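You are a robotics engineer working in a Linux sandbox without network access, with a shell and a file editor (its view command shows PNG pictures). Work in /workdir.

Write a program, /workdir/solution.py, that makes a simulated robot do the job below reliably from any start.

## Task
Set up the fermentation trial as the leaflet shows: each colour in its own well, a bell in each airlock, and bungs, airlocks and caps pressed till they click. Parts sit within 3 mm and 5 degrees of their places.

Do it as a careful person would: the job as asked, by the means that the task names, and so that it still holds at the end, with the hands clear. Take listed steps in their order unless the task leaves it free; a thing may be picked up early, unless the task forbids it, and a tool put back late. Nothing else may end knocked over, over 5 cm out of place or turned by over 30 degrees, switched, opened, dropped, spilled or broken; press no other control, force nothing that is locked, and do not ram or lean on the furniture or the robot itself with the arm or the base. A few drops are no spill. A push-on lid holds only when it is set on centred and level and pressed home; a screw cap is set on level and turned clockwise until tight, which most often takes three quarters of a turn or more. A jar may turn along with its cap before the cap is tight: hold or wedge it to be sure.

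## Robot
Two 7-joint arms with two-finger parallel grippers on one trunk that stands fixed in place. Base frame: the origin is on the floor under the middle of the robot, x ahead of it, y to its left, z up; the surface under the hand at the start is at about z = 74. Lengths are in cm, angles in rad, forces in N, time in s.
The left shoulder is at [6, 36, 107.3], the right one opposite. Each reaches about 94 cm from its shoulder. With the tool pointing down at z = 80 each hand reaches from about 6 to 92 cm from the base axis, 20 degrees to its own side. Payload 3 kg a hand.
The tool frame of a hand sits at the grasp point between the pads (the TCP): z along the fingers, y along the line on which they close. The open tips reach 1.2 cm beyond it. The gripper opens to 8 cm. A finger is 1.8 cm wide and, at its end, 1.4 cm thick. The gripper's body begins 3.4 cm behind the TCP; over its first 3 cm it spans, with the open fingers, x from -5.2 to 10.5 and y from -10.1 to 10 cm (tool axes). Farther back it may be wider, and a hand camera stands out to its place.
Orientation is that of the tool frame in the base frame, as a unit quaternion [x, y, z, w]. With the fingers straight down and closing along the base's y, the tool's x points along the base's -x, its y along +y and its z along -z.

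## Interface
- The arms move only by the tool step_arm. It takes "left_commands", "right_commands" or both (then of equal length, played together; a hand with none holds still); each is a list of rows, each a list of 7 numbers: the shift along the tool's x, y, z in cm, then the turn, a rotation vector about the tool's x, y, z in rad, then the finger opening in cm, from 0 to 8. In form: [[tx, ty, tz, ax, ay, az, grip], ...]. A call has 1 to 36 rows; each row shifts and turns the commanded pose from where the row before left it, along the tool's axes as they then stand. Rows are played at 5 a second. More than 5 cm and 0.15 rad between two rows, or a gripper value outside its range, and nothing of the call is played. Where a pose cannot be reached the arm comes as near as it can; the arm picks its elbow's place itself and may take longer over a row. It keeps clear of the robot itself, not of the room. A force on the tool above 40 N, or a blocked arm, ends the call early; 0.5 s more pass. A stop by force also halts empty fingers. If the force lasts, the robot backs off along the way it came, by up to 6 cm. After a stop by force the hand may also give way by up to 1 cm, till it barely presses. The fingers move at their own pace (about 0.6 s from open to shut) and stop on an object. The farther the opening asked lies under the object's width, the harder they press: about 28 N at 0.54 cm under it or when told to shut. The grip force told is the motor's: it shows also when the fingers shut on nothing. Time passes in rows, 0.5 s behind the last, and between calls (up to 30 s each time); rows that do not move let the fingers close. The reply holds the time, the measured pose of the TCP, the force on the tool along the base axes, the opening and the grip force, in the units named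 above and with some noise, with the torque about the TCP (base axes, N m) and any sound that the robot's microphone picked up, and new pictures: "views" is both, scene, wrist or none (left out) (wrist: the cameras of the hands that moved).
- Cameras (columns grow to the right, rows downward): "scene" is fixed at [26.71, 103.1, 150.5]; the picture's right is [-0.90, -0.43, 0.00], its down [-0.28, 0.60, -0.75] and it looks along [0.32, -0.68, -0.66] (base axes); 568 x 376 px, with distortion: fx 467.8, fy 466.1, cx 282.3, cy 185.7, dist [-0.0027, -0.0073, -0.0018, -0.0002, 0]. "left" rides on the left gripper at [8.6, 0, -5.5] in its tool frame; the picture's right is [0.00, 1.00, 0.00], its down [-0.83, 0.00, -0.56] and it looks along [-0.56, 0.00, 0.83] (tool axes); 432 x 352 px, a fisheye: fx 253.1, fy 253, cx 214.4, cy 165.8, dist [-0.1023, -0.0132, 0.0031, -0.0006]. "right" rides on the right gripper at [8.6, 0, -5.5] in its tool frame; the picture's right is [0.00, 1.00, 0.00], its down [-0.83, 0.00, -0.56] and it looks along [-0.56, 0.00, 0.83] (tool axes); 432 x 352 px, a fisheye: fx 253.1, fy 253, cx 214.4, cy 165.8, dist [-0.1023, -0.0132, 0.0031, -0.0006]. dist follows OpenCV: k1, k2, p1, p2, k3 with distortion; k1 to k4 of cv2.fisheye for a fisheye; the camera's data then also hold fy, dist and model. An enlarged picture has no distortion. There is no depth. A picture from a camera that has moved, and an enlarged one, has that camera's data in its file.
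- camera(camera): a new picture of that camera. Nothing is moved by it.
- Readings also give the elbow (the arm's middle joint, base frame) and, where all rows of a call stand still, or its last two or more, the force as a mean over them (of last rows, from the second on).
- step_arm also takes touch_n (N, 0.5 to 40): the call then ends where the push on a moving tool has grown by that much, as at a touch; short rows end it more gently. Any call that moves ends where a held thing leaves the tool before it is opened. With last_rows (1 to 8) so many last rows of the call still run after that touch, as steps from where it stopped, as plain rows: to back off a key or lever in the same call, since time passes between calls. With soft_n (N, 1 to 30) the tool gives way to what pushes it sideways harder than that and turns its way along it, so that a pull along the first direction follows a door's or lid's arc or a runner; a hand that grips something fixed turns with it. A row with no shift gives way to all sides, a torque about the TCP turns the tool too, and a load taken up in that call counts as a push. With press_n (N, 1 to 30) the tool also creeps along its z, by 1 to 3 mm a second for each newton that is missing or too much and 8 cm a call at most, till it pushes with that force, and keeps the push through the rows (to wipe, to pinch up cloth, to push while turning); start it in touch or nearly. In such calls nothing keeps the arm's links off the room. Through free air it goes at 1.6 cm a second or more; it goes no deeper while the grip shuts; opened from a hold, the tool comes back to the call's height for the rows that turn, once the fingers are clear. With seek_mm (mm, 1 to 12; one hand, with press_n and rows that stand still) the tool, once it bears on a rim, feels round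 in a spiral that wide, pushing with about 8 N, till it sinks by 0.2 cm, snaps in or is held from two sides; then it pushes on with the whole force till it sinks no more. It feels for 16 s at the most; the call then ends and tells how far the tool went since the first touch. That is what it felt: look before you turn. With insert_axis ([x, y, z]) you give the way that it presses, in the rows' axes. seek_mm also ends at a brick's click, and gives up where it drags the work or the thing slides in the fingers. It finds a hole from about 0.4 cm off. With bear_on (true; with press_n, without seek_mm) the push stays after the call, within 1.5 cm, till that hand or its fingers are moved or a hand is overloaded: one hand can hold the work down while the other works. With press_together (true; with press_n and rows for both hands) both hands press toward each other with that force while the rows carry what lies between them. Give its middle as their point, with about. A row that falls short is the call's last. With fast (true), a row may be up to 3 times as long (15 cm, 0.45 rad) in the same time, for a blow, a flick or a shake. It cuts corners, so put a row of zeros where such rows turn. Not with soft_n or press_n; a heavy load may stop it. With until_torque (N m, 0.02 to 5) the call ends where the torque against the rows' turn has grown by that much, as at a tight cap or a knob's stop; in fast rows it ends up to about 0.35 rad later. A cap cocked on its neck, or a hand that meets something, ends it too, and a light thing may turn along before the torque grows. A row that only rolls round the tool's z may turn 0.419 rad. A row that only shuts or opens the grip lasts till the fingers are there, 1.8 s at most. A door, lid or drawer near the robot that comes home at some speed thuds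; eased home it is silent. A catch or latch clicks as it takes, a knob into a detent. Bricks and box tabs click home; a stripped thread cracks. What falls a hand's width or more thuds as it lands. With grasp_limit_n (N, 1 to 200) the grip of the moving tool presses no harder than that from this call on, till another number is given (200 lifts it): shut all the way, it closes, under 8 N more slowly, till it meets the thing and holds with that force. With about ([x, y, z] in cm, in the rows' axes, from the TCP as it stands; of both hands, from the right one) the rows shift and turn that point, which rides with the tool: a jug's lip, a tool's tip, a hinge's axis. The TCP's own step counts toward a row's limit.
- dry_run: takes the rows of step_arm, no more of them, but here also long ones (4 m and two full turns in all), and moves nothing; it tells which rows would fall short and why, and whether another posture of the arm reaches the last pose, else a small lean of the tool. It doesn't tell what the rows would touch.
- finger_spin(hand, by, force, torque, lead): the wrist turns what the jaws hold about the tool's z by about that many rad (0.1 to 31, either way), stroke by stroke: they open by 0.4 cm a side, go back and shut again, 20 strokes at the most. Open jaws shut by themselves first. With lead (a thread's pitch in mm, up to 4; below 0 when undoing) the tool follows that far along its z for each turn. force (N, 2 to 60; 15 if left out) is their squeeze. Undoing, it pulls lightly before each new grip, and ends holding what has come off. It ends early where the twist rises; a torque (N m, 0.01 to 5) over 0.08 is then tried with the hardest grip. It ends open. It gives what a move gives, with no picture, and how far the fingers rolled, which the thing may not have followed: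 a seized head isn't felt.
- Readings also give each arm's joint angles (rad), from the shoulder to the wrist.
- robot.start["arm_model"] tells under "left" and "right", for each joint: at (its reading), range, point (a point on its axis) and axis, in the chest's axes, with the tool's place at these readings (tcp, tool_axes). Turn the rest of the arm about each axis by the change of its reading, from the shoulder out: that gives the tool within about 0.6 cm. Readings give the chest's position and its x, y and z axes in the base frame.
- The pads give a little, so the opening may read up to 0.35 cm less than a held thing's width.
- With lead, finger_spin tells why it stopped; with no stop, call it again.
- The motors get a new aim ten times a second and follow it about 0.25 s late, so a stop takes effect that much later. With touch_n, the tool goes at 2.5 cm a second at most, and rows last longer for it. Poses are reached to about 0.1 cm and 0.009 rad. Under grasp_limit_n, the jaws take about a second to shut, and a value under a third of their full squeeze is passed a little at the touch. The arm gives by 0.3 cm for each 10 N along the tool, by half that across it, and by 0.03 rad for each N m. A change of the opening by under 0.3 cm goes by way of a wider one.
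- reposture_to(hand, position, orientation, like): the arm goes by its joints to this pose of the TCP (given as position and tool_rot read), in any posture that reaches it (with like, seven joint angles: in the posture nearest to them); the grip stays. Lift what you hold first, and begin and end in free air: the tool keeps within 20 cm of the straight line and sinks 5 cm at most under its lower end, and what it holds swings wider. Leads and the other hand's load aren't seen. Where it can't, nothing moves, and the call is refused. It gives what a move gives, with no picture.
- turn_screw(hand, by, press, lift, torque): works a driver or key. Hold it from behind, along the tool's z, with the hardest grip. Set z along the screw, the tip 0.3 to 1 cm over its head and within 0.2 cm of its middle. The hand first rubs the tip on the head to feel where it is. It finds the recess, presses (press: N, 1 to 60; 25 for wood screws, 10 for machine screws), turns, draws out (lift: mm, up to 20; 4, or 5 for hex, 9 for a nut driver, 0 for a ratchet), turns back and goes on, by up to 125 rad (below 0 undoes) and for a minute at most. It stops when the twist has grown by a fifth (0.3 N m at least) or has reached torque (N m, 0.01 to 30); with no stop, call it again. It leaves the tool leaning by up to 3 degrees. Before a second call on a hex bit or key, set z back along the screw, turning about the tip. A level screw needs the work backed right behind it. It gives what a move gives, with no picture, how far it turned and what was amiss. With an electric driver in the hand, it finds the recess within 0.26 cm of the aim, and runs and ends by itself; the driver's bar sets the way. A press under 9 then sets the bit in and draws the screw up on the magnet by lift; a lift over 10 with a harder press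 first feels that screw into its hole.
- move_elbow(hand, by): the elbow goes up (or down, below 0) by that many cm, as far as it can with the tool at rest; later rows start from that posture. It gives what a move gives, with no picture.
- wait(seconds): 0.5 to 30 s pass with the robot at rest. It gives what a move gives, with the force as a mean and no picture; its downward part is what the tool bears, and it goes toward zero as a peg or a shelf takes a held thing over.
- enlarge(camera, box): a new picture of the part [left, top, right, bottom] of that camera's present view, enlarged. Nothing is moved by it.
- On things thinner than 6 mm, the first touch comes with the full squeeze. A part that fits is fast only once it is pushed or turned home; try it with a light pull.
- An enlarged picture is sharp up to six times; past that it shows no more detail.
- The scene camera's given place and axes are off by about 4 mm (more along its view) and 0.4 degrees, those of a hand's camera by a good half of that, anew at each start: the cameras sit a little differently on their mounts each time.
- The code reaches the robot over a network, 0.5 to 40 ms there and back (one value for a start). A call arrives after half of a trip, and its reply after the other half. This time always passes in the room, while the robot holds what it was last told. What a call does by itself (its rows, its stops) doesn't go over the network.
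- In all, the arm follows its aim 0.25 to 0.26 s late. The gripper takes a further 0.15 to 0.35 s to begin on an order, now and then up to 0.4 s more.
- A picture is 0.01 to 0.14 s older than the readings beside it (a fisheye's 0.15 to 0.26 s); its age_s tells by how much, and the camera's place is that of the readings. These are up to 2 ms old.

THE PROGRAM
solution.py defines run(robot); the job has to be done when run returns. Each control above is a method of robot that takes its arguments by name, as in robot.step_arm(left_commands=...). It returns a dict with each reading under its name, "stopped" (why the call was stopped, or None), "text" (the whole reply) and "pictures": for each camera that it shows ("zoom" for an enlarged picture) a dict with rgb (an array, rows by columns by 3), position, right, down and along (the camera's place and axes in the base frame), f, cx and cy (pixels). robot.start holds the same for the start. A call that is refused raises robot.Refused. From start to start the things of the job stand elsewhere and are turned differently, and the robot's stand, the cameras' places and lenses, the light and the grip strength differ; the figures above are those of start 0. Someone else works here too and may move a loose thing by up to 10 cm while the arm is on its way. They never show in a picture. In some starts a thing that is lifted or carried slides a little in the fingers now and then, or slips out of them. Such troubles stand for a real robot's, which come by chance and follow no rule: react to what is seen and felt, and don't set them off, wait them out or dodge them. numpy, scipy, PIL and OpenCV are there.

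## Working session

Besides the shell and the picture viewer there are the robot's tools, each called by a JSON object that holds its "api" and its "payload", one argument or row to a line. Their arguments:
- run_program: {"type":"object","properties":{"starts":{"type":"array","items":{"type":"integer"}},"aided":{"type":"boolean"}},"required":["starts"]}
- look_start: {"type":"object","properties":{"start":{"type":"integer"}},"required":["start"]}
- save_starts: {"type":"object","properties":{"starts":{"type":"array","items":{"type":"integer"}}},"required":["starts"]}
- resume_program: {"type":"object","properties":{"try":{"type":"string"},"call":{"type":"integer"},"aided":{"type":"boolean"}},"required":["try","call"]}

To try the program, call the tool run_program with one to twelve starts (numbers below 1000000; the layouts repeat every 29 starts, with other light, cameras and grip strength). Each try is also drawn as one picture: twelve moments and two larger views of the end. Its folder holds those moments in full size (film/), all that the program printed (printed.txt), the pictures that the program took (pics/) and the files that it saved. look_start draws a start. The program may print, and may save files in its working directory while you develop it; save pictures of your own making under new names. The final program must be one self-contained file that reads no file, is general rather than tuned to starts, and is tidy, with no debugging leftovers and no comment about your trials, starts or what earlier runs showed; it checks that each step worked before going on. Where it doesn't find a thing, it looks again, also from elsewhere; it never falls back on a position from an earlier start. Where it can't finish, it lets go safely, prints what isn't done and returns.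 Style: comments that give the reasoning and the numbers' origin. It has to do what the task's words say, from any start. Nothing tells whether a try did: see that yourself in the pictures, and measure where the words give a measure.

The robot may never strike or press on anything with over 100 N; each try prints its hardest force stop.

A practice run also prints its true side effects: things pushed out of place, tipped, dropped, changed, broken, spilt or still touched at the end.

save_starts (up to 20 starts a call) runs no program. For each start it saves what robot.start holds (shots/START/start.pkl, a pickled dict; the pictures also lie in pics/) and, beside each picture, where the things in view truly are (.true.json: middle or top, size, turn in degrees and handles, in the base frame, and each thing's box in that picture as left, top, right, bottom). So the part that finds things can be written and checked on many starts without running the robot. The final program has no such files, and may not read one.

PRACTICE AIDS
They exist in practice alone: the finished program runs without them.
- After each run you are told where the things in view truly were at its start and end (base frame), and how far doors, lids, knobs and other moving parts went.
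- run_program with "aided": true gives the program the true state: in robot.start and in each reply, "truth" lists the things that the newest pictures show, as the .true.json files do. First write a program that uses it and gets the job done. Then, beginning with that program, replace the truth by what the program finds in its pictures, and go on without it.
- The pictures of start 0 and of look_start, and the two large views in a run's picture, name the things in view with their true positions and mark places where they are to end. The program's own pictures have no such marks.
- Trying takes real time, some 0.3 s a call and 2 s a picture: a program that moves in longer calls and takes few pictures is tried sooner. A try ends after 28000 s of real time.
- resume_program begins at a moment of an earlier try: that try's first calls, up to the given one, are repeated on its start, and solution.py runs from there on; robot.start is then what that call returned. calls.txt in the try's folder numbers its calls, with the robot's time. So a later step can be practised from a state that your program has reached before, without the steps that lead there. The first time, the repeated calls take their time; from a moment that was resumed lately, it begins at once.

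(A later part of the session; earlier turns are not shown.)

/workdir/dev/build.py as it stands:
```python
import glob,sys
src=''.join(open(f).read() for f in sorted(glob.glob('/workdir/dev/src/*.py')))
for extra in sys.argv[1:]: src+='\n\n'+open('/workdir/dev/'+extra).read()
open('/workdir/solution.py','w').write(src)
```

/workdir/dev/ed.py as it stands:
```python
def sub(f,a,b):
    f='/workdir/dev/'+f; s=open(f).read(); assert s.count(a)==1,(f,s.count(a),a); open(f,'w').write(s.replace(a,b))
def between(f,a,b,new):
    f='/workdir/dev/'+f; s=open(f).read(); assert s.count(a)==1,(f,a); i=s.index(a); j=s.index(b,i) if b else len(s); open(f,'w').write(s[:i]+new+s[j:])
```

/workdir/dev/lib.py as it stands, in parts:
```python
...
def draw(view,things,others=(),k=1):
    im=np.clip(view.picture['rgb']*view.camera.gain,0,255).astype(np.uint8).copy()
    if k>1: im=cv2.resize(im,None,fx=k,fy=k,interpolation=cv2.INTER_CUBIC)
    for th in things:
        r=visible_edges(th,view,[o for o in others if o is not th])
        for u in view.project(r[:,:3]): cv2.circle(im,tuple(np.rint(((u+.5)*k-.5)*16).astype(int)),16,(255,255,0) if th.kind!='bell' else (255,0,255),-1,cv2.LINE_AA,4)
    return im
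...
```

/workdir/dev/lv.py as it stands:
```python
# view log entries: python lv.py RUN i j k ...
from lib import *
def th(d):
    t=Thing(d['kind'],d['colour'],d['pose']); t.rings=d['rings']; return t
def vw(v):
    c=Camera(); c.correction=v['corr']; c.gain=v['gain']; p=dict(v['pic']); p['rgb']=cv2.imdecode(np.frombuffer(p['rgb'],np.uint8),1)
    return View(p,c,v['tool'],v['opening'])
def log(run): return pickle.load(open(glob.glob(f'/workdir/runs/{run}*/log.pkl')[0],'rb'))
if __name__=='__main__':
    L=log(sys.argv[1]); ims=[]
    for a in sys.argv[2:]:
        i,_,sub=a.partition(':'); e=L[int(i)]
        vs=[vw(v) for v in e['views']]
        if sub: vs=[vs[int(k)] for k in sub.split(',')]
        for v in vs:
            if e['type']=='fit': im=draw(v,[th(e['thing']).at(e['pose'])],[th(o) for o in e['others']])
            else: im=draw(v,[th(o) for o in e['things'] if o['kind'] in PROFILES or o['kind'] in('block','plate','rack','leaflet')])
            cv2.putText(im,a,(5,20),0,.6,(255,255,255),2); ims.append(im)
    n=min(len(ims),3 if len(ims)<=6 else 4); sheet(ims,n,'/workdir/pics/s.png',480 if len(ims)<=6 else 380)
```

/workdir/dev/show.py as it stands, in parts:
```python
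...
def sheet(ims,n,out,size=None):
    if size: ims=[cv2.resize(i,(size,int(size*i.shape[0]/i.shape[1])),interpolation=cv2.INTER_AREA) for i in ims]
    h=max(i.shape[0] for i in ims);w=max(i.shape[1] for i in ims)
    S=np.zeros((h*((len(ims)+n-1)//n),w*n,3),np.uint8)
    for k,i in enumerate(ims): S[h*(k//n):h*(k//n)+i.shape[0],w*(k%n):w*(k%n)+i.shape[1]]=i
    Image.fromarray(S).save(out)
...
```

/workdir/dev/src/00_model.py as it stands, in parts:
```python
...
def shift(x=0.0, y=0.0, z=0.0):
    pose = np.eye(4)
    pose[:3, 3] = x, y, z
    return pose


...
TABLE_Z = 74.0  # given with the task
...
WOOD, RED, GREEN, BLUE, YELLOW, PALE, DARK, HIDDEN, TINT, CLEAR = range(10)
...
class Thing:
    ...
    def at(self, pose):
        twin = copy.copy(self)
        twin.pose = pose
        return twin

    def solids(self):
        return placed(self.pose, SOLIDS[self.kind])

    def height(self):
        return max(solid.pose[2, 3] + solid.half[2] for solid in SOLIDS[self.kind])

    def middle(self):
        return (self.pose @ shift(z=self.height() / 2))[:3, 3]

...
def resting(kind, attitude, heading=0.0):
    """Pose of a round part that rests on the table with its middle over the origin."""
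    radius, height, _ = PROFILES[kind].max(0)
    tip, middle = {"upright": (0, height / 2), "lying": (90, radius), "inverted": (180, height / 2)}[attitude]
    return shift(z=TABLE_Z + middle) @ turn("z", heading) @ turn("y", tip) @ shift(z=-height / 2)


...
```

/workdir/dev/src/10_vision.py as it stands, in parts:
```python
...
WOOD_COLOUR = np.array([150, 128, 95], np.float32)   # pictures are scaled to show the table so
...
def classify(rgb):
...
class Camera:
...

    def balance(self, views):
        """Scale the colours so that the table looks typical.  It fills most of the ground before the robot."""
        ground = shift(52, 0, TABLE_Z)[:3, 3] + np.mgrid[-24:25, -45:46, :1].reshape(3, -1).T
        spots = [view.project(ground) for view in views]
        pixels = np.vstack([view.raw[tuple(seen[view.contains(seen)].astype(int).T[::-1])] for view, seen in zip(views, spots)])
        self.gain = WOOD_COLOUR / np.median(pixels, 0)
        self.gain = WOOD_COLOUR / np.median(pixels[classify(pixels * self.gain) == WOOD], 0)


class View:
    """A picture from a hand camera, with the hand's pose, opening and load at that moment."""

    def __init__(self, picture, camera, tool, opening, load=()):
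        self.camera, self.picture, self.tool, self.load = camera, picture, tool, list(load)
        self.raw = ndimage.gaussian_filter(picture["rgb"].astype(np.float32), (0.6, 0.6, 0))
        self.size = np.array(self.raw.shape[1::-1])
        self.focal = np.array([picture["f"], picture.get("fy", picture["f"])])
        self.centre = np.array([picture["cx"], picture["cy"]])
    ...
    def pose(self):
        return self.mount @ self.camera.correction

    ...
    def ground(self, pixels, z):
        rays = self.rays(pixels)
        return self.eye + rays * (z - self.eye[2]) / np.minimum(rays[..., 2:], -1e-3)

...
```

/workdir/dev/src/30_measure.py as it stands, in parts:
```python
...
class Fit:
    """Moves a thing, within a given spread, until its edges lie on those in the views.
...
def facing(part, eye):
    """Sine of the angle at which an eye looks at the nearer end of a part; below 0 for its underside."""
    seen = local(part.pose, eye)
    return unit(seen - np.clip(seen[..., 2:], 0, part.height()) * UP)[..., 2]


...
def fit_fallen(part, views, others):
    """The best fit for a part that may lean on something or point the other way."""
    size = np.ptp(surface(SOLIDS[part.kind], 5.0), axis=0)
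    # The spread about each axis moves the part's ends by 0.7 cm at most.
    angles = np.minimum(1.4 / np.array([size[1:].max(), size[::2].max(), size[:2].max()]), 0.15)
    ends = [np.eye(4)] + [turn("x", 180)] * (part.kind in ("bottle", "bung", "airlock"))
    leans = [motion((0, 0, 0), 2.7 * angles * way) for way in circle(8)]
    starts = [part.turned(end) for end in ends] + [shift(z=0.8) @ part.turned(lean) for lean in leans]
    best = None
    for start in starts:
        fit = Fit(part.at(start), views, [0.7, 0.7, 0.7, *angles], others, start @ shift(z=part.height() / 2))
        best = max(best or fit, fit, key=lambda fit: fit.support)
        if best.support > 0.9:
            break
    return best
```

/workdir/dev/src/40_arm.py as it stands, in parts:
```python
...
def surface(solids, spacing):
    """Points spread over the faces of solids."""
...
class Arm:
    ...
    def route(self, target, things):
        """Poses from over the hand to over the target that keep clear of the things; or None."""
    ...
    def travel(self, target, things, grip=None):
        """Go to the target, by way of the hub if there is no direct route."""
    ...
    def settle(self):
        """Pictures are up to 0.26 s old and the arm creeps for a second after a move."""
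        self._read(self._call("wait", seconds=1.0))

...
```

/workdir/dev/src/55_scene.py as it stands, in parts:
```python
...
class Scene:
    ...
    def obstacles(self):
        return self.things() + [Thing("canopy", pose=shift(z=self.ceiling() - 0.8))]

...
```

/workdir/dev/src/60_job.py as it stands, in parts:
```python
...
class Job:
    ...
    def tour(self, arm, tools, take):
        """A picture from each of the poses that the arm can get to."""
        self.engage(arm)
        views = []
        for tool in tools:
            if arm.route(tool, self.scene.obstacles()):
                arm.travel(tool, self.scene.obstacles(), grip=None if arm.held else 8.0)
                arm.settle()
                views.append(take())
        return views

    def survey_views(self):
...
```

```bash
cd /workdir/dev; cat > /tmp/e.py <<'E'
import sys; sys.path.insert(0,'/workdir/dev')
from ed import *
between('src/10_vision.py','''    def balance(self, views):''','''class View:''','''    def balance(self, views):
        """Scale the colours so that the table looks typical."""
        grid = np.mgrid[80:350:4, 40:220:4].reshape(2, -1).T        # the picture above the fingers
        pixels = np.vstack([view.raw[grid[:, 1], grid[:, 0]] for view in views])
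        x, y, _ = np.vstack([view.ground(grid, TABLE_Z) for view in views]).T
        # Under a colour cast wood may look grey, so it is first told by its place before the robot.
        wood = (x > 28) & (x < 76) & (np.abs(y) < 45)
        for _ in range(3):
            self.gain = WOOD_COLOUR / np.median(pixels[wood], 0)
            wood = classify(pixels * self.gain) == WOOD


''')
between('src/30_measure.py','''    best = None
    for start in starts:''','''    return best
''','''    fits = []
    for start in starts:
        fit = Fit(part.at(start), views, [0.7, 0.7, 0.7, *angles], others, start @ shift(z=part.height() / 2))
        # A bung on its head also looks like an upright one that has sunk into the table.
        if surface(fit.thing.solids(), 1.0)[:, 2].min() > TABLE_Z - 0.6:
            fits.append(fit)
            if fit.support > 0.9:
                break
''')
sub('src/30_measure.py','''    return best
''','''    return max(fits, key=lambda fit: fit.support, default=None)
''')
sub('src/30_measure.py','''"""The best fit for a part that may lean on something or point the other way."""''','''"""The best fit for a part that may lean on something or point the other way; or None."""''')
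sub('src/60_job.py','''            if arm.route(tool, self.scene.obstacles()):
                arm.travel(tool, self.scene.obstacles(), grip=None if arm.held else 8.0)
                arm.settle()
                views.append(take())
''','''            if arm.route(tool, self.scene.obstacles()):
                with contextlib.suppress(Trouble):      # the other poses make up for one that is missed
                    arm.travel(tool, self.scene.obstacles(), grip=None if arm.held else 8.0)
                    arm.settle()
                    views.append(take())
''')
E
python /tmp/e.py; tail -22 src/30_measure.py; python t15.py | head -3; cat > /tmp/d.py <<'E'
import sys; sys.path.insert(0,'/workdir/dev')
from lv import *
L=log('031_start45'); ims=[]
for i in (32,91):
    e=L[i]; V=[vw(v) for v in e['views']]; p=Thing('bung',RED,shift(41.6,19.8)@resting('bung','inverted'))
    f=fit_fallen(p,V,[]); print(f.support,f.thing.middle(),f.pose[:3,2])
    for v in V:
        g=Fit(p,[v],[.5,.5,.03,.003,.003,0]); print('  ',g.support,g.samples,g.thing.middle(),facing(p,v.eye)); ims.append(draw(v,[g.thing]))
sheet(ims,3,'/workdir/pics/s.png',330)
E
python /tmp/d.py
```

```text
    inside, outside = np.log(view.colours(view.project(carry(part.pose, rings))).sum(-1) + 10)
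    # A closed end is lit evenly to within 5 %; at an open one the brightness jumps by 18 % or more.
    return (np.median(np.abs(outside - inside)) > 0.11) == (angle > 0)


def fit_fallen(part, views, others):
    """The best fit for a part that may lean on something or point the other way; or None."""
    size = np.ptp(surface(SOLIDS[part.kind], 5.0), axis=0)
    # The spread about each axis moves the part's ends by 0.7 cm at most.
    angles = np.minimum(1.4 / np.array([size[1:].max(), size[::2].max(), size[:2].max()]), 0.15)
    ends = [np.eye(4)] + [turn("x", 180)] * (part.kind in ("bottle", "bung", "airlock"))
    leans = [motion((0, 0, 0), 2.7 * angles * way) for way in circle(8)]
    starts = [part.turned(end) for end in ends] + [shift(z=0.8) @ part.turned(lean) for lean in leans]
    fits = []
    for start in starts:
        fit = Fit(part.at(start), views, [0.7, 0.7, 0.7, *angles], others, start @ shift(z=part.height() / 2))
        # A bung on its head also looks like an upright one that has sunk into the table.
        if surface(fit.thing.solids(), 1.0)[:, 2].min() > TABLE_Z - 0.6:
            fits.append(fit)
            if fit.support > 0.9:
                break
    return max(fits, key=lambda fit: fit.support, default=None)
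62 ratio [0.9  0.89 0.87] [1.   1.01 1.  ] [1. 1. 1.]
raw wood [93. 83. 64.] [176. 146. 116.] r/b 1.2184654 1.6711847
[array([1.4689952, 1.3289819, 1.1828778], dtype=float32), array([1.3646066, 1.1875643, 1.0481092], dtype=float32)]
0.8095238095238095 [41.72453013 19.83188344 75.59051837] [-0.04194906  0.00246659 -0.99911671]
   0.9 70 [41.63747519 19.82004284 75.53054805] -0.5560276828668064
   0.7307692307692307 78 [41.71797092 19.84323674 75.55249863] -0.9861605408978042
   0.725 80 [41.68876774 19.86799683 75.53920612] -0.9587722807447846
0.8217391304347826 [41.72533504 19.88217764 75.58145871] [-0.01508464 -0.03852338 -0.99914384]
   0.9444444444444444 72 [41.71185452 19.80840181 75.53283526] -0.5561660475622262
   0.7468354430379747 79 [41.76645684 19.84243532 75.54662053] -0.957217028105081
   0.7051282051282052 78 [41.68337456 19.86499953 75.55812186] -0.9848900890581047
```

```bash
cd /workdir/dev; python build.py x_log.py
```

```text
(no output)
```

{"api": "run_program", "payload": {
  "starts": [118,122,123,125,126,130,133,129,158,150,132,145],
  "aided": true
}}

```text
start 118: the program ran to its end; ended at 942 s after 515 calls; force stops 0; side effects: none; picture: runs/035_start118/film.png
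truly, at the start (base frame, cm): bottle block middle [59.9, 6.5, 79.9], turned 82.0 degrees; neck plate middle [89.2, 6.0, 76.0], turned -90.0 degrees; red label bottle middle [61.0, 46.4, 79.9], turned 65.0 degrees; airlock bell middle [79.5, -12.6, 75.4], turned 98.0 degrees; green label bottle middle [78.5, 43.5, 79.9], turned 120.0 degrees; airlock bell middle [59.9, -17.8, 75.4], turned 81.0 degrees; blue label bottle middle [88.1, 29.1, 79.9], turned -171.0 degrees; airlock bell middle [50.5, -23.4, 75.4], turned 30.0 degrees; red bung middle [48.1, 22.1, 75.5], turned 22.0 degrees; red airlock middle [77.7, 7.6, 77.7], turned -45.0 degrees; red dust cap middle [65.7, -24.9, 74.7], turned 108.0 degrees; green bung middle [75.6, 20.6, 75.5], turned -62.0 degrees; green airlock middle [52.4, -15.6, 77.7], turned 159.0 degrees; green dust cap middle [78.1, -3.4, 74.7], turned 141.0 degrees; blue bung middle [61.0, 27.6, 75.5], turned 67.0 degrees; blue airlock middle [72.1, -13.4, 77.7], turned 179.0 degrees
truly, at the end (base frame, cm): bottle block middle [59.9, 6.5, 79.9], turned 82.0 degrees; neck plate middle [59.8, 6.5, 84.2], turned 82.0 degrees; red label bottle middle [58.8, -1.8, 80.7], turned -50.0 degrees; airlock bell middle [61.0, 14.8, 91.0], turned 114.0 degrees; green label bottle middle [60.0, 6.5, 80.7], turned 75.0 degrees; airlock bell middle [58.6, -1.8, 91.0], turned 91.0 degrees; blue label bottle middle [61.1, 14.9, 80.7], turned -107.0 degrees; airlock bell middle [60.0, 6.6, 91.0], turned 57.0 degrees; red bung middle [58.8, -1.8, 86.6], turned 9.0 degrees; red airlock middle [58.8, -1.8, 89.6], turned -53.0 degrees; red dust cap middle [58.8, -1.8, 93.2], turned 129.0 degrees; green bung middle [60.0, 6.5, 86.6], turned -77.0 degrees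; green airlock middle [60.0, 6.5, 89.6], turned -173.0 degrees; green dust cap middle [60.0, 6.5, 93.2], turned 163.0 degrees; blue bung middle [61.1, 14.9, 86.6], turned 53.0 degrees; blue airlock middle [61.1, 14.9, 89.6], turned -166.0 degrees
 0.02] F [0.0, 0.6, -0.1] open 5.74 heard None stop None
    t912 right {'touch_n': 3} left [-0.08 -0.01  0.05] F [-0.1, 0.2, 0.1] open 5.74 heard None stop None
    grip 4.05
  [120] t924 measure_held blue cap sup 0.98/51 d [ 0.11 -0.03  0.01] r [-0.    -0.004 -0.   ] at [59.12 12.79 97.96]
  [121] t924 measure_held blue cap sup 1.00/51 d [ 0.11 -0.03  0.01] r [ 0.    -0.004  0.   ] at [59.12 12.79 97.96]
  [122] t924 seat blue airlock sup 0.89/149 d [-0.01  0.04 -0.02] r [-0.001  0.001  0.   ] at [61.11 14.97 89.52]
    t929 right {'touch_n': 6} left [-0.08  0.05 -1.05] F [-0.4, -0.8, 1.1] open 4.05 heard None stop stopped in row 10 (right hand): the force on the tool changed by as much as was asked; the commanded pose now 
    t931 right {'touch_n': 11} left [ 0.08  0.   -2.16] F [0.2, 0.3, 1.2] open 4.05 heard snap stop stopped in row 10 (right hand): the force on the tool changed by as much as was asked; the commanded pose now 
  [123] t935 inspect blue cap sup 1.00/63 d [-0.01 -0.06  0.05] r [0.004 0.001 0.   ] at [61.09 14.91 93.2 ]
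The trial is set up.
                                                                                                                                                                                                                                                                                                                                                                                                                                                                                                                                                                                                                                                                                                                                                                                                                                                                                                                                                                                                                                                                                                                                                                                                                                                                                                                                                                                                                                                        
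END seated 16 cpu 155

start 122: the program ran to its end; ended at 1077 s after 555 calls; force stops 0; side effects: none; picture: runs/035_start122/film.png
truly, at the start (base frame, cm): bottle block middle [67.2, 5.9, 79.9], turned -94.0 degrees; neck plate middle [78.5, 6.4, 76.0], turned -89.0 degrees; red label bottle middle [70.6, 34.8, 79.9], turned -155.0 degrees; airlock bell middle [71.6, -38.2, 75.4], turned -114.0 degrees; green label bottle middle [56.4, 51.4, 79.9], turned 144.0 degrees; airlock bell middle [47.3, 9.4, 75.4], turned 152.0 degrees; blue label bottle middle [51.0, 41.3, 79.9], turned -18.0 degrees; airlock bell middle [67.6, -17.5, 75.4], turned -170.0 degrees; red bung middle [59.0, 26.1, 75.5], turned 84.0 degrees; red airlock middle [87.1, -28.2, 77.7], turned -147.0 degrees; red dust cap middle [58.6, -16.2, 74.7], turned -36.0 degrees; green bung middle [71.5, 41.8, 75.5], turned -93.0 degrees; green airlock middle [55.5, -5.7, 77.7], turned -179.0 degrees; green dust cap middle [48.0, -19.2, 74.7], turned 117.0 degrees; blue bung middle [53.3, 5.5, 75.5], turned -80.0 degrees; blue airlock middle [94.4, -30.7, 77.7], turned 145.0 degrees
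truly, at the end (base frame, cm): bottle block middle [67.2, 5.9, 79.9], turned -94.0 degrees; neck plate middle [67.2, 5.9, 84.2], turned 85.0 degrees; red label bottle middle [67.9, 14.5, 80.7], turned 165.0 degrees; airlock bell middle [66.5, -2.6, 91.0], turned -82.0 degrees; green label bottle middle [67.2, 5.9, 80.7], turned 97.0 degrees; airlock bell middle [67.1, 6.0, 91.0], turned 127.0 degrees; blue label bottle middle [66.5, -2.6, 80.7], turned -82.0 degrees; airlock bell middle [67.9, 14.6, 91.0], turned -177.0 degrees; red bung middle [67.9, 14.5, 86.6], turned 74.0 degrees; red airlock middle [67.9, 14.5, 89.6], turned -138.0 degrees; red dust cap middle [67.9, 14.5, 93.2], turned -4.0 degrees; green bung middle [67.2, 5.9, 86.6], turned -122.0 degrees; green airlock middle [67.2, 5.9, 89.6], turned -160.0 degrees; green dust cap middle [67.2, 5.9, 93.2], turned 143.0 degrees; blue bung middle [66.5, -2.6, 86.6], turned -89.0 degrees; blue airlock middle [66.5, -2.6, 89.6], turned -153.0 degrees
.05] F [-0.1, 0.1, -0.2] open 5.78 heard None stop None
    t1053 left {'touch_n': 3} left [-0.06 -0.08  0.03] F [-0.6, -0.4, 0.1] open 5.78 heard None stop None
    grip 4.0
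  [132] t1062 measure_held red cap sup 0.94/49 d [-0.04  0.07  0.03] r [-0.002  0.    -0.   ] at [68.01 14.65 97.95]
  [133] t1062 measure_held red cap sup 0.94/49 d [-0.04  0.07  0.03] r [-0.002  0.    -0.   ] at [68.01 14.65 97.95]
  [134] t1062 seat red airlock sup 0.87/155 d [ 0.11 -0.14 -0.04] r [-0.002  0.001  0.   ] at [67.98 14.44 89.52]
    t1066 left {'touch_n': 6} left [-0.01 -0.01 -1.05] F [-0.2, -0.6, 0.2] open 4.0 heard None stop stopped in row 10 (left hand): the force on the tool changed by as much as was asked; the commanded pose now l
    t1068 left {'touch_n': 11} left [ 0.02  0.02 -2.19] F [0.3, 0.4, 0.8] open 4.0 heard snap stop stopped in row 9 (left hand): the force on the tool changed by as much as was asked; the commanded pose now li
  [135] t1072 inspect red cap sup 1.00/63 d [-0.    0.01  0.08] r [ 0.007 -0.002 -0.   ] at [67.98 14.45 93.22]
The trial is set up.
                                                                                                                                                                                                                                                                                                                                                                                                                                                                                                                                                                                                                                                                                                                                                                                                                                                                                                                                                                                                                                                                                                                                                                                                                                                                                                                                                                                                                                                        
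END seated 16 cpu 192

start 123: the program ran to its end; ended at 994 s after 515 calls; force stops 0; side effects: none; picture: runs/035_start123/film.png
truly, at the start (base frame, cm): bottle block middle [55.6, 11.2, 79.9], turned -15.0 degrees; neck plate middle [78.3, 4.5, 76.0], turned -91.0 degrees; red label bottle middle [59.8, 31.1, 79.9], turned -71.0 degrees; airlock bell middle [73.0, -47.3, 75.4], turned -43.0 degrees; green label bottle middle [42.1, 27.2, 79.9], turned -99.0 degrees; airlock bell middle [54.0, -8.0, 75.4], turned 41.0 degrees; blue label bottle middle [53.2, 43.1, 79.9], turned 48.0 degrees; airlock bell middle [62.7, -25.5, 75.4], turned -161.0 degrees; red bung middle [72.8, 45.3, 75.5], turned -47.0 degrees; red airlock middle [95.4, -32.8, 77.7], turned 9.0 degrees; red dust cap middle [56.1, -29.3, 74.7], turned -1.0 degrees; green bung middle [64.1, -3.4, 75.5], turned -127.0 degrees; green airlock middle [90.0, -26.6, 77.7], turned 16.0 degrees; green dust cap middle [41.5, -13.6, 74.7], turned -20.0 degrees; blue bung middle [72.6, 24.2, 75.5], turned 121.0 degrees; blue airlock middle [66.8, -15.3, 77.7], turned 32.0 degrees
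truly, at the end (base frame, cm): bottle block middle [55.6, 11.2, 79.9], turned -15.0 degrees; neck plate middle [55.6, 11.2, 84.2], turned 165.0 degrees; red label bottle middle [47.4, 13.4, 80.7], turned -93.0 degrees; airlock bell middle [47.6, 13.5, 91.0], turned 20.0 degrees; green label bottle middle [55.6, 11.2, 80.7], turned -126.0 degrees; airlock bell middle [55.5, 11.4, 91.0], turned 68.0 degrees; blue label bottle middle [63.8, 9.0, 80.7], turned 29.0 degrees; airlock bell middle [63.7, 8.9, 91.0], turned -131.0 degrees; red bung middle [47.4, 13.4, 86.6], turned -86.0 degrees; red airlock middle [47.4, 13.4, 89.6], turned 6.0 degrees; red dust cap middle [47.4, 13.4, 93.2], turned 44.0 degrees; green bung middle [55.6, 11.2, 86.6], turned -112.0 degrees; green airlock middle [55.6, 11.2, 89.6], turned 13.0 degrees; green dust cap middle [55.6, 11.2, 93.2], turned 25.0 degrees; blue bung middle [63.8, 9.0, 86.6], turned 146.0 degrees; blue airlock middle [63.8, 9.0, 89.6], turned 48.0 degrees
   0.1 ] F [-0.3, 0.4, -0.2] open 5.82 heard None stop None
    t969 right {'touch_n': 3} left [-0.17 -0.01 -0.01] F [0.8, 0.9, -0.1] open 5.82 heard None stop None
    grip 4.02
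  [114] t979 measure_held red cap sup 0.92/49 d [-0.03  0.05  0.01] r [ 0.003 -0.005  0.   ] at [47.34 13.52 98.  ]
  [115] t979 measure_held red cap sup 0.92/49 d [-0.03  0.05  0.02] r [ 0.003 -0.006  0.   ] at [47.34 13.52 98.  ]
  [116] t979 seat red airlock sup 0.88/155 d [ 0.02 -0.01 -0.02] r [-0.     0.001  0.   ] at [47.43 13.36 89.5 ]
    t982 right {'touch_n': 6} left [-0.03 -0.03 -1.05] F [0.0, -0.1, 0.9] open 4.02 heard None stop stopped in row 9 (right hand): the force on the tool changed by as much as was asked; the commanded pose now l
    t984 right {'touch_n': 11} left [ 0.    0.01 -2.17] F [-0.2, -0.5, 2.0] open 4.02 heard snap stop stopped in row 7 (right hand): the force on the tool changed by as much as was asked; the commanded pose now l
  [117] t989 inspect red cap sup 1.00/63 d [0.02 0.01 0.03] r [-0.003 -0.007 -0.   ] at [47.45 13.37 93.16]
The trial is set up.
                                                                                                                                                                                                                                                                                                                                                                                                                                                                                                                                                                                                                                                                                                                                                                                                                                                                                                                                                                                                                                                                                                                                                                                                                                                                                                                                                                                                                                                        
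END seated 16 cpu 134

start 125: the program ran to its end; ended at 1236 s after 610 calls; force stops 0; side effects: none; picture: runs/035_start125/film.png
truly, at the start (base frame, cm): bottle block middle [70.6, 3.5, 79.9], turned -80.0 degrees; neck plate middle [83.1, 5.7, 76.0], turned -90.0 degrees; red label bottle middle [82.7, 36.9, 79.9], turned 99.0 degrees; airlock bell middle [60.2, -1.2, 75.4], turned -96.0 degrees; green label bottle middle [77.4, 46.4, 79.9], turned 93.0 degrees; airlock bell middle [87.4, -30.1, 75.4], turned 81.0 degrees; blue label bottle middle [54.2, 40.5, 79.9], turned -46.0 degrees; airlock bell middle [88.6, -22.9, 75.4], turned 70.0 degrees; red bung middle [62.7, 29.6, 75.5], turned -132.0 degrees; red airlock middle [84.8, -35.1, 75.6], turned 92.0 degrees; red dust cap middle [52.8, -30.5, 74.7], turned 135.0 degrees; green bung middle [53.7, 20.0, 75.5], turned 127.0 degrees; green airlock middle [69.9, -30.1, 77.7], turned -135.0 degrees; green dust cap middle [70.0, -22.2, 74.7], turned 1.0 degrees; blue bung middle [69.2, 35.7, 75.5], turned 177.0 degrees; blue airlock middle [83.5, -16.2, 77.7], turned -132.0 degrees
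truly, at the end (base frame, cm): bottle block middle [70.6, 3.5, 79.9], turned -80.0 degrees; neck plate middle [70.6, 3.5, 84.2], turned -80.0 degrees; red label bottle middle [69.1, 11.8, 80.7], turned 61.0 degrees; airlock bell middle [72.3, -4.8, 91.0], turned -104.0 degrees; green label bottle middle [70.7, 3.5, 80.7], turned 55.0 degrees; airlock bell middle [70.8, 3.4, 91.0], turned 138.0 degrees; blue label bottle middle [72.2, -4.8, 80.7], turned -97.0 degrees; airlock bell middle [69.0, 11.8, 91.0], turned 85.0 degrees; red bung middle [69.1, 11.8, 86.6], turned -147.0 degrees; red airlock middle [69.1, 11.8, 89.6], turned 1.0 degrees; red dust cap middle [69.1, 11.8, 93.2], turned -138.0 degrees; green bung middle [70.7, 3.5, 86.6], turned 95.0 degrees; green airlock middle [70.7, 3.5, 89.6], turned -112.0 degrees; green dust cap middle [70.7, 3.5, 93.2], turned -61.0 degrees; blue bung middle [72.2, -4.8, 86.6], turned -36.0 degrees; blue airlock middle [72.2, -4.8, 89.6], turned 171.0 degrees
en 3.98 heard None stop stopped in row 7 (right hand): the force on the tool changed by as much as was asked; the commanded pose now l
    t1206 right {'press_n': 8, 'seek_mm': 4} left [-0.01 -0.43  0.71] F [-0.6, -1.3, -0.5] open 3.98 heard snap stop stopped in row 3 (right hand): it sank and bears again, or is held from two sides; the commanded pose is now t
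    t1208 right {} left [-0.03 -0.06 -0.06] F [0.2, -0.1, -0.3] open 5.5 heard pop stop None
  [137] t1211 inspect red cap sup 1.00/63 d [-0.12 -0.06  0.09] r [-0.004 -0.002 -0.   ] at [69.13 11.83 93.29]
PRESS t1211 press_from_beside ('bung', 2) {'snap': 10, 'pop': 2}
    t1220 right {'touch_n': 4.5} left [0.06 0.04 0.07] F [-1.1, 0.4, -0.3] open 5.8 heard None stop None
    t1222 right {'touch_n': 3} left [ 0.07  0.04 -0.  ] F [-0.3, -0.1, -0.9] open 5.8 heard None stop None
    t1225 right {'touch_n': 7} left [-0.05 -0.03 -1.77] F [0.0, -0.3, 0.2] open 3.2 heard snap stop stopped in row 7 (right hand): the force on the tool changed by as much as was asked; the commanded pose now l
The trial is set up.
                                                                                                                                                                                                                                                                                                                                                                                                                                                                                                                                                                                                                                                                                                                                                                                                                                                                                                                                                                                                                                                                                                                                                                                                                                                                                                                                                                                                                                                        
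END seated 16 cpu 214

start 126: the program ran to its end; ended at 955 s after 494 calls; force stops 0; side effects: none; picture: runs/035_start126/film.png
truly, at the start (base frame, cm): bottle block middle [65.8, 14.3, 79.9], turned -92.0 degrees; neck plate middle [77.6, 8.8, 76.0], turned -94.0 degrees; red label bottle middle [69.4, 47.7, 79.9], turned -14.0 degrees; airlock bell middle [59.5, -21.3, 75.4], turned 77.0 degrees; green label bottle middle [49.1, 47.0, 79.9], turned 77.0 degrees; airlock bell middle [65.8, -27.7, 75.4], turned 173.0 degrees; blue label bottle middle [50.4, 11.9, 79.9], turned 82.0 degrees; airlock bell middle [63.1, -17.0, 75.4], turned -173.0 degrees; red bung middle [69.8, 39.9, 75.5], turned 119.0 degrees; red airlock middle [49.1, -21.5, 77.7], turned -7.0 degrees; red dust cap middle [44.0, -5.3, 74.7], turned -138.0 degrees; green bung middle [62.2, 36.5, 75.5], turned 40.0 degrees; green airlock middle [93.9, -17.3, 77.7], turned 130.0 degrees; green dust cap middle [57.5, -15.7, 74.7], turned -77.0 degrees; blue bung middle [80.9, 33.0, 75.5], turned 53.0 degrees; blue airlock middle [94.6, -29.9, 77.7], turned 178.0 degrees
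truly, at the end (base frame, cm): bottle block middle [65.8, 14.3, 79.9], turned -92.0 degrees; neck plate middle [65.8, 14.4, 84.2], turned -92.0 degrees; red label bottle middle [66.1, 22.9, 80.7], turned -68.0 degrees; airlock bell middle [66.1, 22.9, 91.0], turned 116.0 degrees; green label bottle middle [65.8, 14.3, 80.7], turned 45.0 degrees; airlock bell middle [65.6, 14.2, 91.0], turned -141.0 degrees; blue label bottle middle [65.6, 5.8, 80.7], turned 84.0 degrees; airlock bell middle [65.7, 5.9, 91.0], turned -153.0 degrees; red bung middle [66.1, 22.9, 86.6], turned 110.0 degrees; red airlock middle [66.1, 22.9, 89.6], turned 45.0 degrees; red dust cap middle [66.1, 22.9, 93.2], turned -129.0 degrees; green bung middle [65.8, 14.3, 86.6], turned 15.0 degrees; green airlock middle [65.8, 14.3, 89.6], turned 104.0 degrees; green dust cap middle [65.8, 14.3, 93.2], turned -44.0 degrees; blue bung middle [65.6, 5.8, 86.6], turned 27.0 degrees; blue airlock middle [65.6, 5.8, 89.6], turned 176.0 degrees
   0.19] F [0.0, -0.3, 0.8] open 5.78 heard None stop None
    t931 left {'touch_n': 3} left [ 0.05  0.21 -0.06] F [-0.8, -0.5, -0.8] open 5.78 heard None stop None
    grip 3.94
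  [110] t940 measure_held red cap sup 1.00/43 d [-0.02 -0.02 -0.01] r [-0.001 -0.005 -0.   ] at [66.29 22.66 98.19]
  [111] t940 measure_held red cap sup 1.00/43 d [-0.02 -0.02 -0.01] r [-0.001 -0.006 -0.   ] at [66.29 22.65 98.19]
  [112] t940 seat red airlock sup 0.89/150 d [ 0.01 -0.01 -0.02] r [-0.001  0.001  0.   ] at [66.15 22.78 89.58]
    t944 left {'touch_n': 6} left [ 0.02  0.09 -1.02] F [-0.4, -0.1, 1.2] open 3.94 heard None stop stopped in row 10 (left hand): the force on the tool changed by as much as was asked; the commanded pose now l
    t946 left {'touch_n': 11} left [-0.03  0.02 -2.2 ] F [0.6, 0.3, 1.4] open 3.94 heard snap stop stopped in row 9 (left hand): the force on the tool changed by as much as was asked; the commanded pose now li
  [113] t951 inspect red cap sup 1.00/63 d [-0.04 -0.01  0.06] r [ 0.009 -0.    -0.   ] at [66.1  22.77 93.27]
The trial is set up.
                                                                                                                                                                                                                                                                                                                                                                                                                                                                                                                                                                                                                                                                                                                                                                                                                                                                                                                                                                                                                                                                                                                                                                                                                                                                                                                                                                                                                                                        
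END seated 16 cpu 130

start 130: the program ran to its end; ended at 886 s after 464 calls; force stops 0; side effects: none; picture: runs/035_start130/film.png
truly, at the start (base frame, cm): bottle block middle [65.8, 10.9, 79.9], turned -98.0 degrees; neck plate middle [77.6, 11.1, 76.0], turned -88.0 degrees; red label bottle middle [62.6, 35.6, 79.9], turned -124.0 degrees; airlock bell middle [46.2, -17.6, 75.4], turned 170.0 degrees; green label bottle middle [75.9, 39.4, 79.9], turned -99.0 degrees; airlock bell middle [68.1, -15.8, 75.4], turned -52.0 degrees; blue label bottle middle [48.5, 33.9, 79.9], turned 83.0 degrees; airlock bell middle [53.0, -33.5, 75.4], turned -36.0 degrees; red bung middle [65.5, 47.3, 75.5], turned -32.0 degrees; red airlock middle [65.8, -22.6, 77.7], turned 10.0 degrees; red dust cap middle [45.5, -3.3, 74.7], turned -95.0 degrees; green bung middle [44.4, 9.1, 75.5], turned -63.0 degrees; green airlock middle [94.3, -19.0, 77.7], turned 41.0 degrees; green dust cap middle [54.7, -19.6, 74.7], turned 25.0 degrees; blue bung middle [49.5, 42.3, 75.5], turned -101.0 degrees; blue airlock middle [44.2, -34.0, 77.7], turned 106.0 degrees
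truly, at the end (base frame, cm): bottle block middle [65.8, 10.9, 79.9], turned -98.0 degrees; neck plate middle [65.8, 10.9, 84.2], turned -97.0 degrees; red label bottle middle [66.9, 19.4, 80.7], turned -136.0 degrees; airlock bell middle [65.9, 11.0, 91.0], turned -149.0 degrees; green label bottle middle [65.9, 10.9, 80.7], turned -132.0 degrees; airlock bell middle [67.0, 19.5, 91.0], turned -23.0 degrees; blue label bottle middle [64.6, 2.5, 80.7], turned 99.0 degrees; airlock bell middle [64.5, 2.5, 91.0], turned -8.0 degrees; red bung middle [66.9, 19.4, 86.6], turned -64.0 degrees; red airlock middle [66.9, 19.4, 89.6], turned -165.0 degrees; red dust cap middle [66.9, 19.4, 93.2], turned -92.0 degrees; green bung middle [65.9, 10.9, 86.6], turned -83.0 degrees; green airlock middle [65.9, 10.9, 89.6], turned -8.0 degrees; green dust cap middle [65.9, 10.9, 93.2], turned 108.0 degrees; blue bung middle [64.6, 2.5, 86.6], turned -139.0 degrees; blue airlock middle [64.6, 2.5, 89.6], turned 135.0 degrees
 F [0.0, 0.5, -0.5] open 5.78 heard None stop None
    t862 left {'touch_n': 3} left [0.05 0.1  0.04] F [0.1, -0.1, 0.2] open 5.78 heard None stop None
    grip 3.95
  [109] t870 measure_held red cap sup 1.00/41 d [-0.03  0.04 -0.05] r [-0.001 -0.003  0.   ] at [67.   19.36 98.07]
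  [110] t870 measure_held red cap sup 1.00/41 d [-0.03  0.04 -0.05] r [-0.001 -0.003  0.   ] at [67.   19.36 98.07]
  [111] t870 seat red airlock sup 0.90/151 d [ 0.   -0.1  -0.02] r [-0.001 -0.001  0.   ] at [67.02 19.32 89.54]
    t873 left {'touch_n': 6} left [-0.16  0.11 -1.6 ] F [-1.1, 0.5, 0.5] open 3.95 heard None stop stopped in row 6 (left hand): the force on the tool changed by as much as was asked; the commanded pose now li
    t877 left {'press_n': 8, 'seek_mm': 4} left [-0.05 -0.14  0.59] F [0.2, -0.7, 1.4] open 3.95 heard snap stop stopped in row 3 (left hand): it sank and bears again, or is held from two sides; the commanded pose is now th
  [112] t882 inspect red cap sup 1.00/63 d [-0.07  0.1   0.07] r [ 0.011 -0.    -0.   ] at [66.95 19.42 93.23]
The trial is set up.
                                                                                                                                                                                                                                                                                                                                                                                                                                                                                                                                                                                                                                                                                                                                                                                                                                                                                                                                                                                                                                                                                                                                                                                                                                                                                                                                                                                                                                                        
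END seated 16 cpu 122

start 133: the program ran to its end; ended at 985 s after 505 calls; force stops 0; side effects: none; picture: runs/035_start133/film.png
truly, at the start (base frame, cm): bottle block middle [78.1, 5.8, 79.9], turned -90.0 degrees; neck plate middle [89.2, 12.1, 76.0], turned -89.0 degrees; red label bottle middle [59.1, 45.1, 79.9], turned -73.0 degrees; airlock bell middle [65.4, -7.2, 75.4], turned -134.0 degrees; green label bottle middle [82.4, 45.6, 79.9], turned -5.0 degrees; airlock bell middle [85.7, -35.4, 75.4], turned -172.0 degrees; blue label bottle middle [59.8, 25.5, 79.9], turned -8.0 degrees; airlock bell middle [81.2, -35.7, 75.4], turned -4.0 degrees; red bung middle [68.8, 15.4, 75.5], turned 148.0 degrees; red airlock middle [52.5, 8.9, 77.7], turned 20.0 degrees; red dust cap middle [44.5, -10.6, 74.7], turned 178.0 degrees; green bung middle [74.0, 39.1, 75.5], turned -81.0 degrees; green airlock middle [72.0, -14.4, 77.7], turned -118.0 degrees; green dust cap middle [58.7, -10.6, 74.7], turned -23.0 degrees; blue bung middle [82.0, 26.7, 75.5], turned -94.0 degrees; blue airlock middle [74.1, -29.5, 77.7], turned -109.0 degrees
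truly, at the end (base frame, cm): bottle block middle [78.1, 5.8, 79.9], turned -90.0 degrees; neck plate middle [78.1, 5.8, 84.2], turned 90.0 degrees; red label bottle middle [78.2, 14.3, 80.7], turned -133.0 degrees; airlock bell middle [78.2, 5.9, 91.0], turned -158.0 degrees; green label bottle middle [78.1, 5.8, 80.7], turned -53.0 degrees; airlock bell middle [78.2, 14.4, 91.0], turned 159.0 degrees; blue label bottle middle [78.1, -2.7, 80.7], turned 4.0 degrees; airlock bell middle [78.1, -2.7, 91.0], turned -141.0 degrees; red bung middle [78.2, 14.3, 86.6], turned 112.0 degrees; red airlock middle [78.2, 14.3, 89.6], turned 14.0 degrees; red dust cap middle [78.2, 14.3, 93.2], turned -163.0 degrees; green bung middle [78.1, 5.8, 86.6], turned -164.0 degrees; green airlock middle [78.1, 5.8, 89.6], turned -148.0 degrees; green dust cap middle [78.1, 5.8, 93.2], turned -137.0 degrees; blue bung middle [78.1, -2.7, 86.6], turned -64.0 degrees; blue airlock middle [78.1, -2.7, 89.6], turned 24.0 degrees
-0.07 -0.01 -0.1 ] F [-0.4, 0.0, 0.8] open 5.76 heard None stop None
    t961 left {'touch_n': 3} left [-0.02 -0.02  0.01] F [-0.7, -0.4, -0.6] open 5.76 heard None stop None
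    grip 3.93
  [114] t970 measure_held red cap sup 1.00/40 d [-0.03 -0.03 -0.04] r [-0.002 -0.004 -0.   ] at [78.19 14.37 98.01]
  [115] t970 measure_held red cap sup 1.00/40 d [-0.03 -0.03 -0.04] r [-0.002 -0.004 -0.   ] at [78.19 14.37 98.01]
  [116] t970 seat red airlock sup 0.89/150 d [-0.01 -0.17 -0.04] r [-0.001 -0.    -0.   ] at [78.18 14.25 89.52]
    t974 left {'touch_n': 6} left [-0.04  0.01 -1.09] F [0.4, 0.2, 0.1] open 3.93 heard None stop stopped in row 10 (left hand): the force on the tool changed by as much as was asked; the commanded pose now l
    t976 left {'touch_n': 11} left [ 0.02  0.   -2.2 ] F [0.1, -0.1, 0.3] open 3.93 heard snap stop stopped in row 9 (left hand): the force on the tool changed by as much as was asked; the commanded pose now li
  [117] t980 inspect red cap sup 1.00/63 d [ 0.01 -0.03  0.06] r [-0.  0.  0.] at [78.2  14.22 93.21]
The trial is set up.
                                                                                                                                                                                                                                                                                                                                                                                                                                                                                                                                                                                                                                                                                                                                                                                                                                                                                                                                                                                                                                                                                                                                                                                                                                                                                                                                                                                                                                                        
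END seated 16 cpu 141

start 129: the program ran to its end; ended at 995 s after 521 calls; force stops 0; side effects: none; picture: runs/035_start129/film.png
truly, at the start (base frame, cm): bottle block middle [49.7, 2.6, 79.9], turned -8.0 degrees; neck plate middle [78.5, 0.0, 76.0], turned -90.0 degrees; red label bottle middle [77.7, 23.8, 79.9], turned 113.0 degrees; airlock bell middle [57.3, -8.1, 75.4], turned 139.0 degrees; green label bottle middle [89.6, 37.7, 79.9], turned 176.0 degrees; airlock bell middle [53.8, -37.6, 75.4], turned 84.0 degrees; blue label bottle middle [80.0, 41.9, 79.9], turned 55.0 degrees; airlock bell middle [44.1, -21.9, 75.4], turned 134.0 degrees; red bung middle [51.4, 27.3, 75.5], turned -133.0 degrees; red airlock middle [61.1, -16.5, 77.7], turned 132.0 degrees; red dust cap middle [64.6, -25.4, 74.7], turned -21.0 degrees; green bung middle [63.0, 28.9, 75.5], turned -179.0 degrees; green airlock middle [68.8, -18.9, 77.7], turned -179.0 degrees; green dust cap middle [45.3, -11.4, 74.7], turned 179.0 degrees; blue bung middle [67.4, 40.7, 75.5], turned 20.0 degrees; blue airlock middle [54.7, -45.2, 77.7], turned -116.0 degrees
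truly, at the end (base frame, cm): bottle block middle [49.7, 2.6, 79.9], turned -8.0 degrees; neck plate middle [49.7, 2.6, 84.2], turned 172.0 degrees; red label bottle middle [41.3, 3.8, 80.7], turned 73.0 degrees; airlock bell middle [41.2, 4.0, 91.0], turned 155.0 degrees; green label bottle middle [49.8, 2.6, 80.7], turned -174.0 degrees; airlock bell middle [58.1, 1.4, 91.0], turned 124.0 degrees; blue label bottle middle [58.0, 1.3, 80.7], turned -38.0 degrees; airlock bell middle [49.7, 2.6, 91.0], turned 160.0 degrees; red bung middle [41.3, 3.8, 86.6], turned -143.0 degrees; red airlock middle [41.3, 3.8, 89.6], turned 158.0 degrees; red dust cap middle [41.3, 3.8, 93.2], turned 18.0 degrees; green bung middle [49.8, 2.6, 86.6], turned 161.0 degrees; green airlock middle [49.8, 2.6, 89.6], turned -158.0 degrees; green dust cap middle [49.8, 2.6, 93.2], turned -141.0 degrees; blue bung middle [58.0, 1.3, 86.6], turned -24.0 degrees; blue airlock middle [58.0, 1.3, 89.6], turned -64.0 degrees
2  0.02] F [0.0, -0.5, -0.1] open 5.76 heard None stop None
    t970 right {'touch_n': 3} left [-0.02 -0.02 -0.04] F [0.2, 0.4, 0.2] open 5.76 heard None stop None
    grip 3.95
  [135] t978 measure_held red cap sup 0.92/49 d [-0.07  0.08 -0.05] r [-0.001 -0.002  0.   ] at [41.19  4.05 97.97]
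  [136] t978 measure_held red cap sup 0.90/49 d [-0.07  0.08 -0.05] r [-0.001 -0.002  0.   ] at [41.19  4.05 97.97]
  [137] t978 seat red airlock sup 0.90/155 d [ 0.01 -0.02 -0.05] r [ 0.    -0.001 -0.   ] at [41.2   3.81 89.52]
    t982 right {'touch_n': 6} left [-0.   -0.05 -1.08] F [-0.6, 0.6, 0.0] open 3.95 heard None stop stopped in row 10 (right hand): the force on the tool changed by as much as was asked; the commanded pose now 
    t984 right {'touch_n': 11} left [-0.04  0.01 -2.18] F [-0.2, -0.3, -0.5] open 3.95 heard snap stop stopped in row 8 (right hand): the force on the tool changed by as much as was asked; the commanded pose now l
  [138] t989 inspect red cap sup 1.00/63 d [0.04 0.08 0.06] r [-0.004  0.009  0.   ] at [41.24  3.9  93.2 ]
The trial is set up.
                                                                                                                                                                                                                                                                                                                                                                                                                                                                                                                                                                                                                                                                                                                                                                                                                                                                                                                                                                                                                                                                                                                                                                                                                                                                                                                                                                                                                                                        
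END seated 16 cpu 168

start 158: the program ran to its end; ended at 1048 s after 562 calls; force stops 0; side effects: none; picture: runs/035_start158/film.png
truly, at the start (base frame, cm): bottle block middle [49.7, 2.6, 79.9], turned -8.0 degrees; neck plate middle [78.5, 0.0, 76.0], turned -90.0 degrees; red label bottle middle [77.7, 23.8, 79.9], turned 113.0 degrees; airlock bell middle [57.3, -8.1, 75.4], turned 139.0 degrees; green label bottle middle [89.6, 37.7, 79.9], turned 176.0 degrees; airlock bell middle [53.8, -37.6, 75.4], turned 84.0 degrees; blue label bottle middle [80.0, 41.9, 79.9], turned 55.0 degrees; airlock bell middle [44.1, -21.9, 75.4], turned 134.0 degrees; red bung middle [51.4, 27.3, 75.5], turned -133.0 degrees; red airlock middle [61.1, -16.5, 77.7], turned 132.0 degrees; red dust cap middle [64.6, -25.4, 74.7], turned -21.0 degrees; green bung middle [63.0, 28.9, 75.5], turned -179.0 degrees; green airlock middle [68.8, -18.9, 77.7], turned -179.0 degrees; green dust cap middle [45.3, -11.4, 74.7], turned 179.0 degrees; blue bung middle [67.4, 40.7, 75.5], turned 20.0 degrees; blue airlock middle [54.7, -45.2, 77.7], turned -116.0 degrees
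truly, at the end (base frame, cm): bottle block middle [49.7, 2.6, 79.9], turned -8.0 degrees; neck plate middle [49.7, 2.6, 84.2], turned 172.0 degrees; red label bottle middle [41.3, 3.8, 80.7], turned 80.0 degrees; airlock bell middle [41.4, 3.6, 91.0], turned 160.0 degrees; green label bottle middle [49.7, 2.6, 80.7], turned -173.0 degrees; airlock bell middle [58.1, 1.3, 91.0], turned 126.0 degrees; blue label bottle middle [58.0, 1.4, 80.7], turned -44.0 degrees; airlock bell middle [49.6, 2.5, 91.0], turned 168.0 degrees; red bung middle [41.3, 3.8, 86.6], turned -152.0 degrees; red airlock middle [41.3, 3.8, 89.6], turned 159.0 degrees; red dust cap middle [41.3, 3.8, 93.2], turned 19.0 degrees; green bung middle [49.7, 2.6, 86.6], turned 156.0 degrees; green airlock middle [49.7, 2.6, 89.6], turned -157.0 degrees; green dust cap middle [49.7, 2.6, 93.2], turned 140.0 degrees; blue bung middle [58.0, 1.4, 86.6], turned -19.0 degrees; blue airlock middle [58.0, 1.4, 89.6], turned -70.0 degrees
[-0.5, -0.2, -0.6] open 5.74 heard None stop None
    t1024 right {'touch_n': 3} left [-0.04  0.06 -0.01] F [-0.1, 0.1, 0.3] open 5.74 heard None stop None
    grip 3.98
  [120] t1033 measure_held red cap sup 0.96/49 d [ 0.04  0.06 -0.04] r [ 0.    -0.003  0.   ] at [41.17  3.69 98.15]
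  [121] t1033 measure_held red cap sup 0.96/49 d [ 0.04  0.06 -0.04] r [ 0.    -0.003  0.   ] at [41.17  3.69 98.15]
  [122] t1033 seat red airlock sup 0.90/154 d [ 0.07  0.07 -0.02] r [-0.002 -0.002 -0.   ] at [41.23  3.78 89.52]
    t1037 right {'touch_n': 6} left [ 0.09 -0.01 -1.09] F [0.3, -0.2, -0.1] open 3.98 heard None stop stopped in row 8 (right hand): the force on the tool changed by as much as was asked; the commanded pose now l
    t1039 right {'touch_n': 11} left [-0.07 -0.04 -2.18] F [-0.7, 0.3, 1.8] open 3.98 heard snap stop stopped in row 8 (right hand): the force on the tool changed by as much as was asked; the commanded pose now l
  [123] t1043 inspect red cap sup 1.00/63 d [-0.02  0.02  0.05] r [-0.005  0.007 -0.   ] at [41.22  3.81 93.19]
The trial is set up.
                                                                                                                                                                                                                                                                                                                                                                                                                                                                                                                                                                                                                                                                                                                                                                                                                                                                                                                                                                                                                                                                                                                                                                                                                                                                                                                                                                                                                                                        
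END seated 16 cpu 174

start 150: the program ran to its end; ended at 833 s after 456 calls; force stops 0; side effects: none; picture: runs/035_start150/film.png
truly, at the start (base frame, cm): bottle block middle [67.8, 21.2, 79.9], turned -93.0 degrees; neck plate middle [78.2, 19.2, 76.0], turned -87.0 degrees; red label bottle middle [64.1, 64.2, 79.9], turned 96.0 degrees; airlock bell middle [86.0, -6.8, 75.4], turned -148.0 degrees; green label bottle middle [76.9, 60.2, 79.9], turned -18.0 degrees; airlock bell middle [64.0, -18.3, 75.4], turned 172.0 degrees; blue label bottle middle [60.4, 48.5, 79.9], turned 73.0 degrees; airlock bell middle [80.5, -29.4, 75.4], turned -178.0 degrees; red bung middle [64.4, 56.6, 75.5], turned 14.0 degrees; red airlock middle [61.7, -10.2, 77.7], turned 148.0 degrees; red dust cap middle [55.1, -16.4, 74.7], turned -100.0 degrees; green bung middle [70.0, 47.2, 75.5], turned 1.0 degrees; green airlock middle [45.7, -20.9, 77.7], turned 129.0 degrees; green dust cap middle [58.8, -3.3, 74.7], turned 7.0 degrees; blue bung middle [50.1, 28.3, 75.5], turned 34.0 degrees; blue airlock middle [60.9, -28.4, 77.7], turned 152.0 degrees
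truly, at the end (base frame, cm): bottle block middle [67.9, 21.2, 79.9], turned -93.0 degrees; neck plate middle [67.9, 21.2, 84.2], turned -93.0 degrees; red label bottle middle [68.2, 29.8, 80.7], turned 58.0 degrees; airlock bell middle [68.3, 29.9, 91.0], turned -108.0 degrees; green label bottle middle [67.9, 21.2, 80.7], turned -57.0 degrees; airlock bell middle [67.9, 21.2, 91.0], turned -155.0 degrees; blue label bottle middle [67.4, 12.8, 80.7], turned 82.0 degrees; airlock bell middle [67.4, 12.8, 91.0], turned -79.0 degrees; red bung middle [68.2, 29.8, 86.6], turned -13.0 degrees; red airlock middle [68.2, 29.8, 89.6], turned 175.0 degrees; red dust cap middle [68.2, 29.8, 93.2], turned -55.0 degrees; green bung middle [67.9, 21.2, 86.6], turned -19.0 degrees; green airlock middle [67.9, 21.2, 89.6], turned 180.0 degrees; green dust cap middle [67.9, 21.2, 93.2], turned 46.0 degrees; blue bung middle [67.4, 12.8, 86.6], turned 32.0 degrees; blue airlock middle [67.4, 12.8, 89.6], turned -25.0 degrees
.05  0.01] F [-0.6, 0.3, -0.4] open 5.88 heard None stop None
    t809 left {'touch_n': 3} left [-0.03  0.01  0.07] F [0.1, 0.9, -0.8] open 5.88 heard None stop None
    grip 3.97
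  [109] t819 measure_held red cap sup 0.96/51 d [ 0.04 -0.09 -0.04] r [ 0.001 -0.001 -0.   ] at [68.26 29.71 97.99]
  [110] t819 measure_held red cap sup 0.96/51 d [ 0.04 -0.09 -0.04] r [ 0.001 -0.001 -0.   ] at [68.26 29.71 97.99]
  [111] t819 seat red airlock sup 0.87/145 d [ 0.16  0.13 -0.02] r [ 0.001 -0.     0.   ] at [68.35 29.87 89.54]
    t823 left {'touch_n': 6} left [ 0.01 -0.01 -1.08] F [0.0, 0.3, 0.6] open 3.97 heard None stop stopped in row 10 (left hand): the force on the tool changed by as much as was asked; the commanded pose now l
    t825 left {'touch_n': 11} left [-0.01  0.02 -2.19] F [0.5, -0.2, 0.6] open 3.97 heard snap stop stopped in row 8 (left hand): the force on the tool changed by as much as was asked; the commanded pose now li
  [112] t829 inspect red cap sup 1.00/63 d [-0.02 -0.01  0.04] r [-0.005  0.    -0.   ] at [68.33 29.85 93.21]
The trial is set up.
                                                                                                                                                                                                                                                                                                                                                                                                                                                                                                                                                                                                                                                                                                                                                                                                                                                                                                                                                                                                                                                                                                                                                                                                                                                                                                                                                                                                                                                        
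END seated 16 cpu 118

start 132: the program ran to its end; ended at 1057 s after 545 calls; force stops 0; side effects: none; picture: runs/035_start132/film.png
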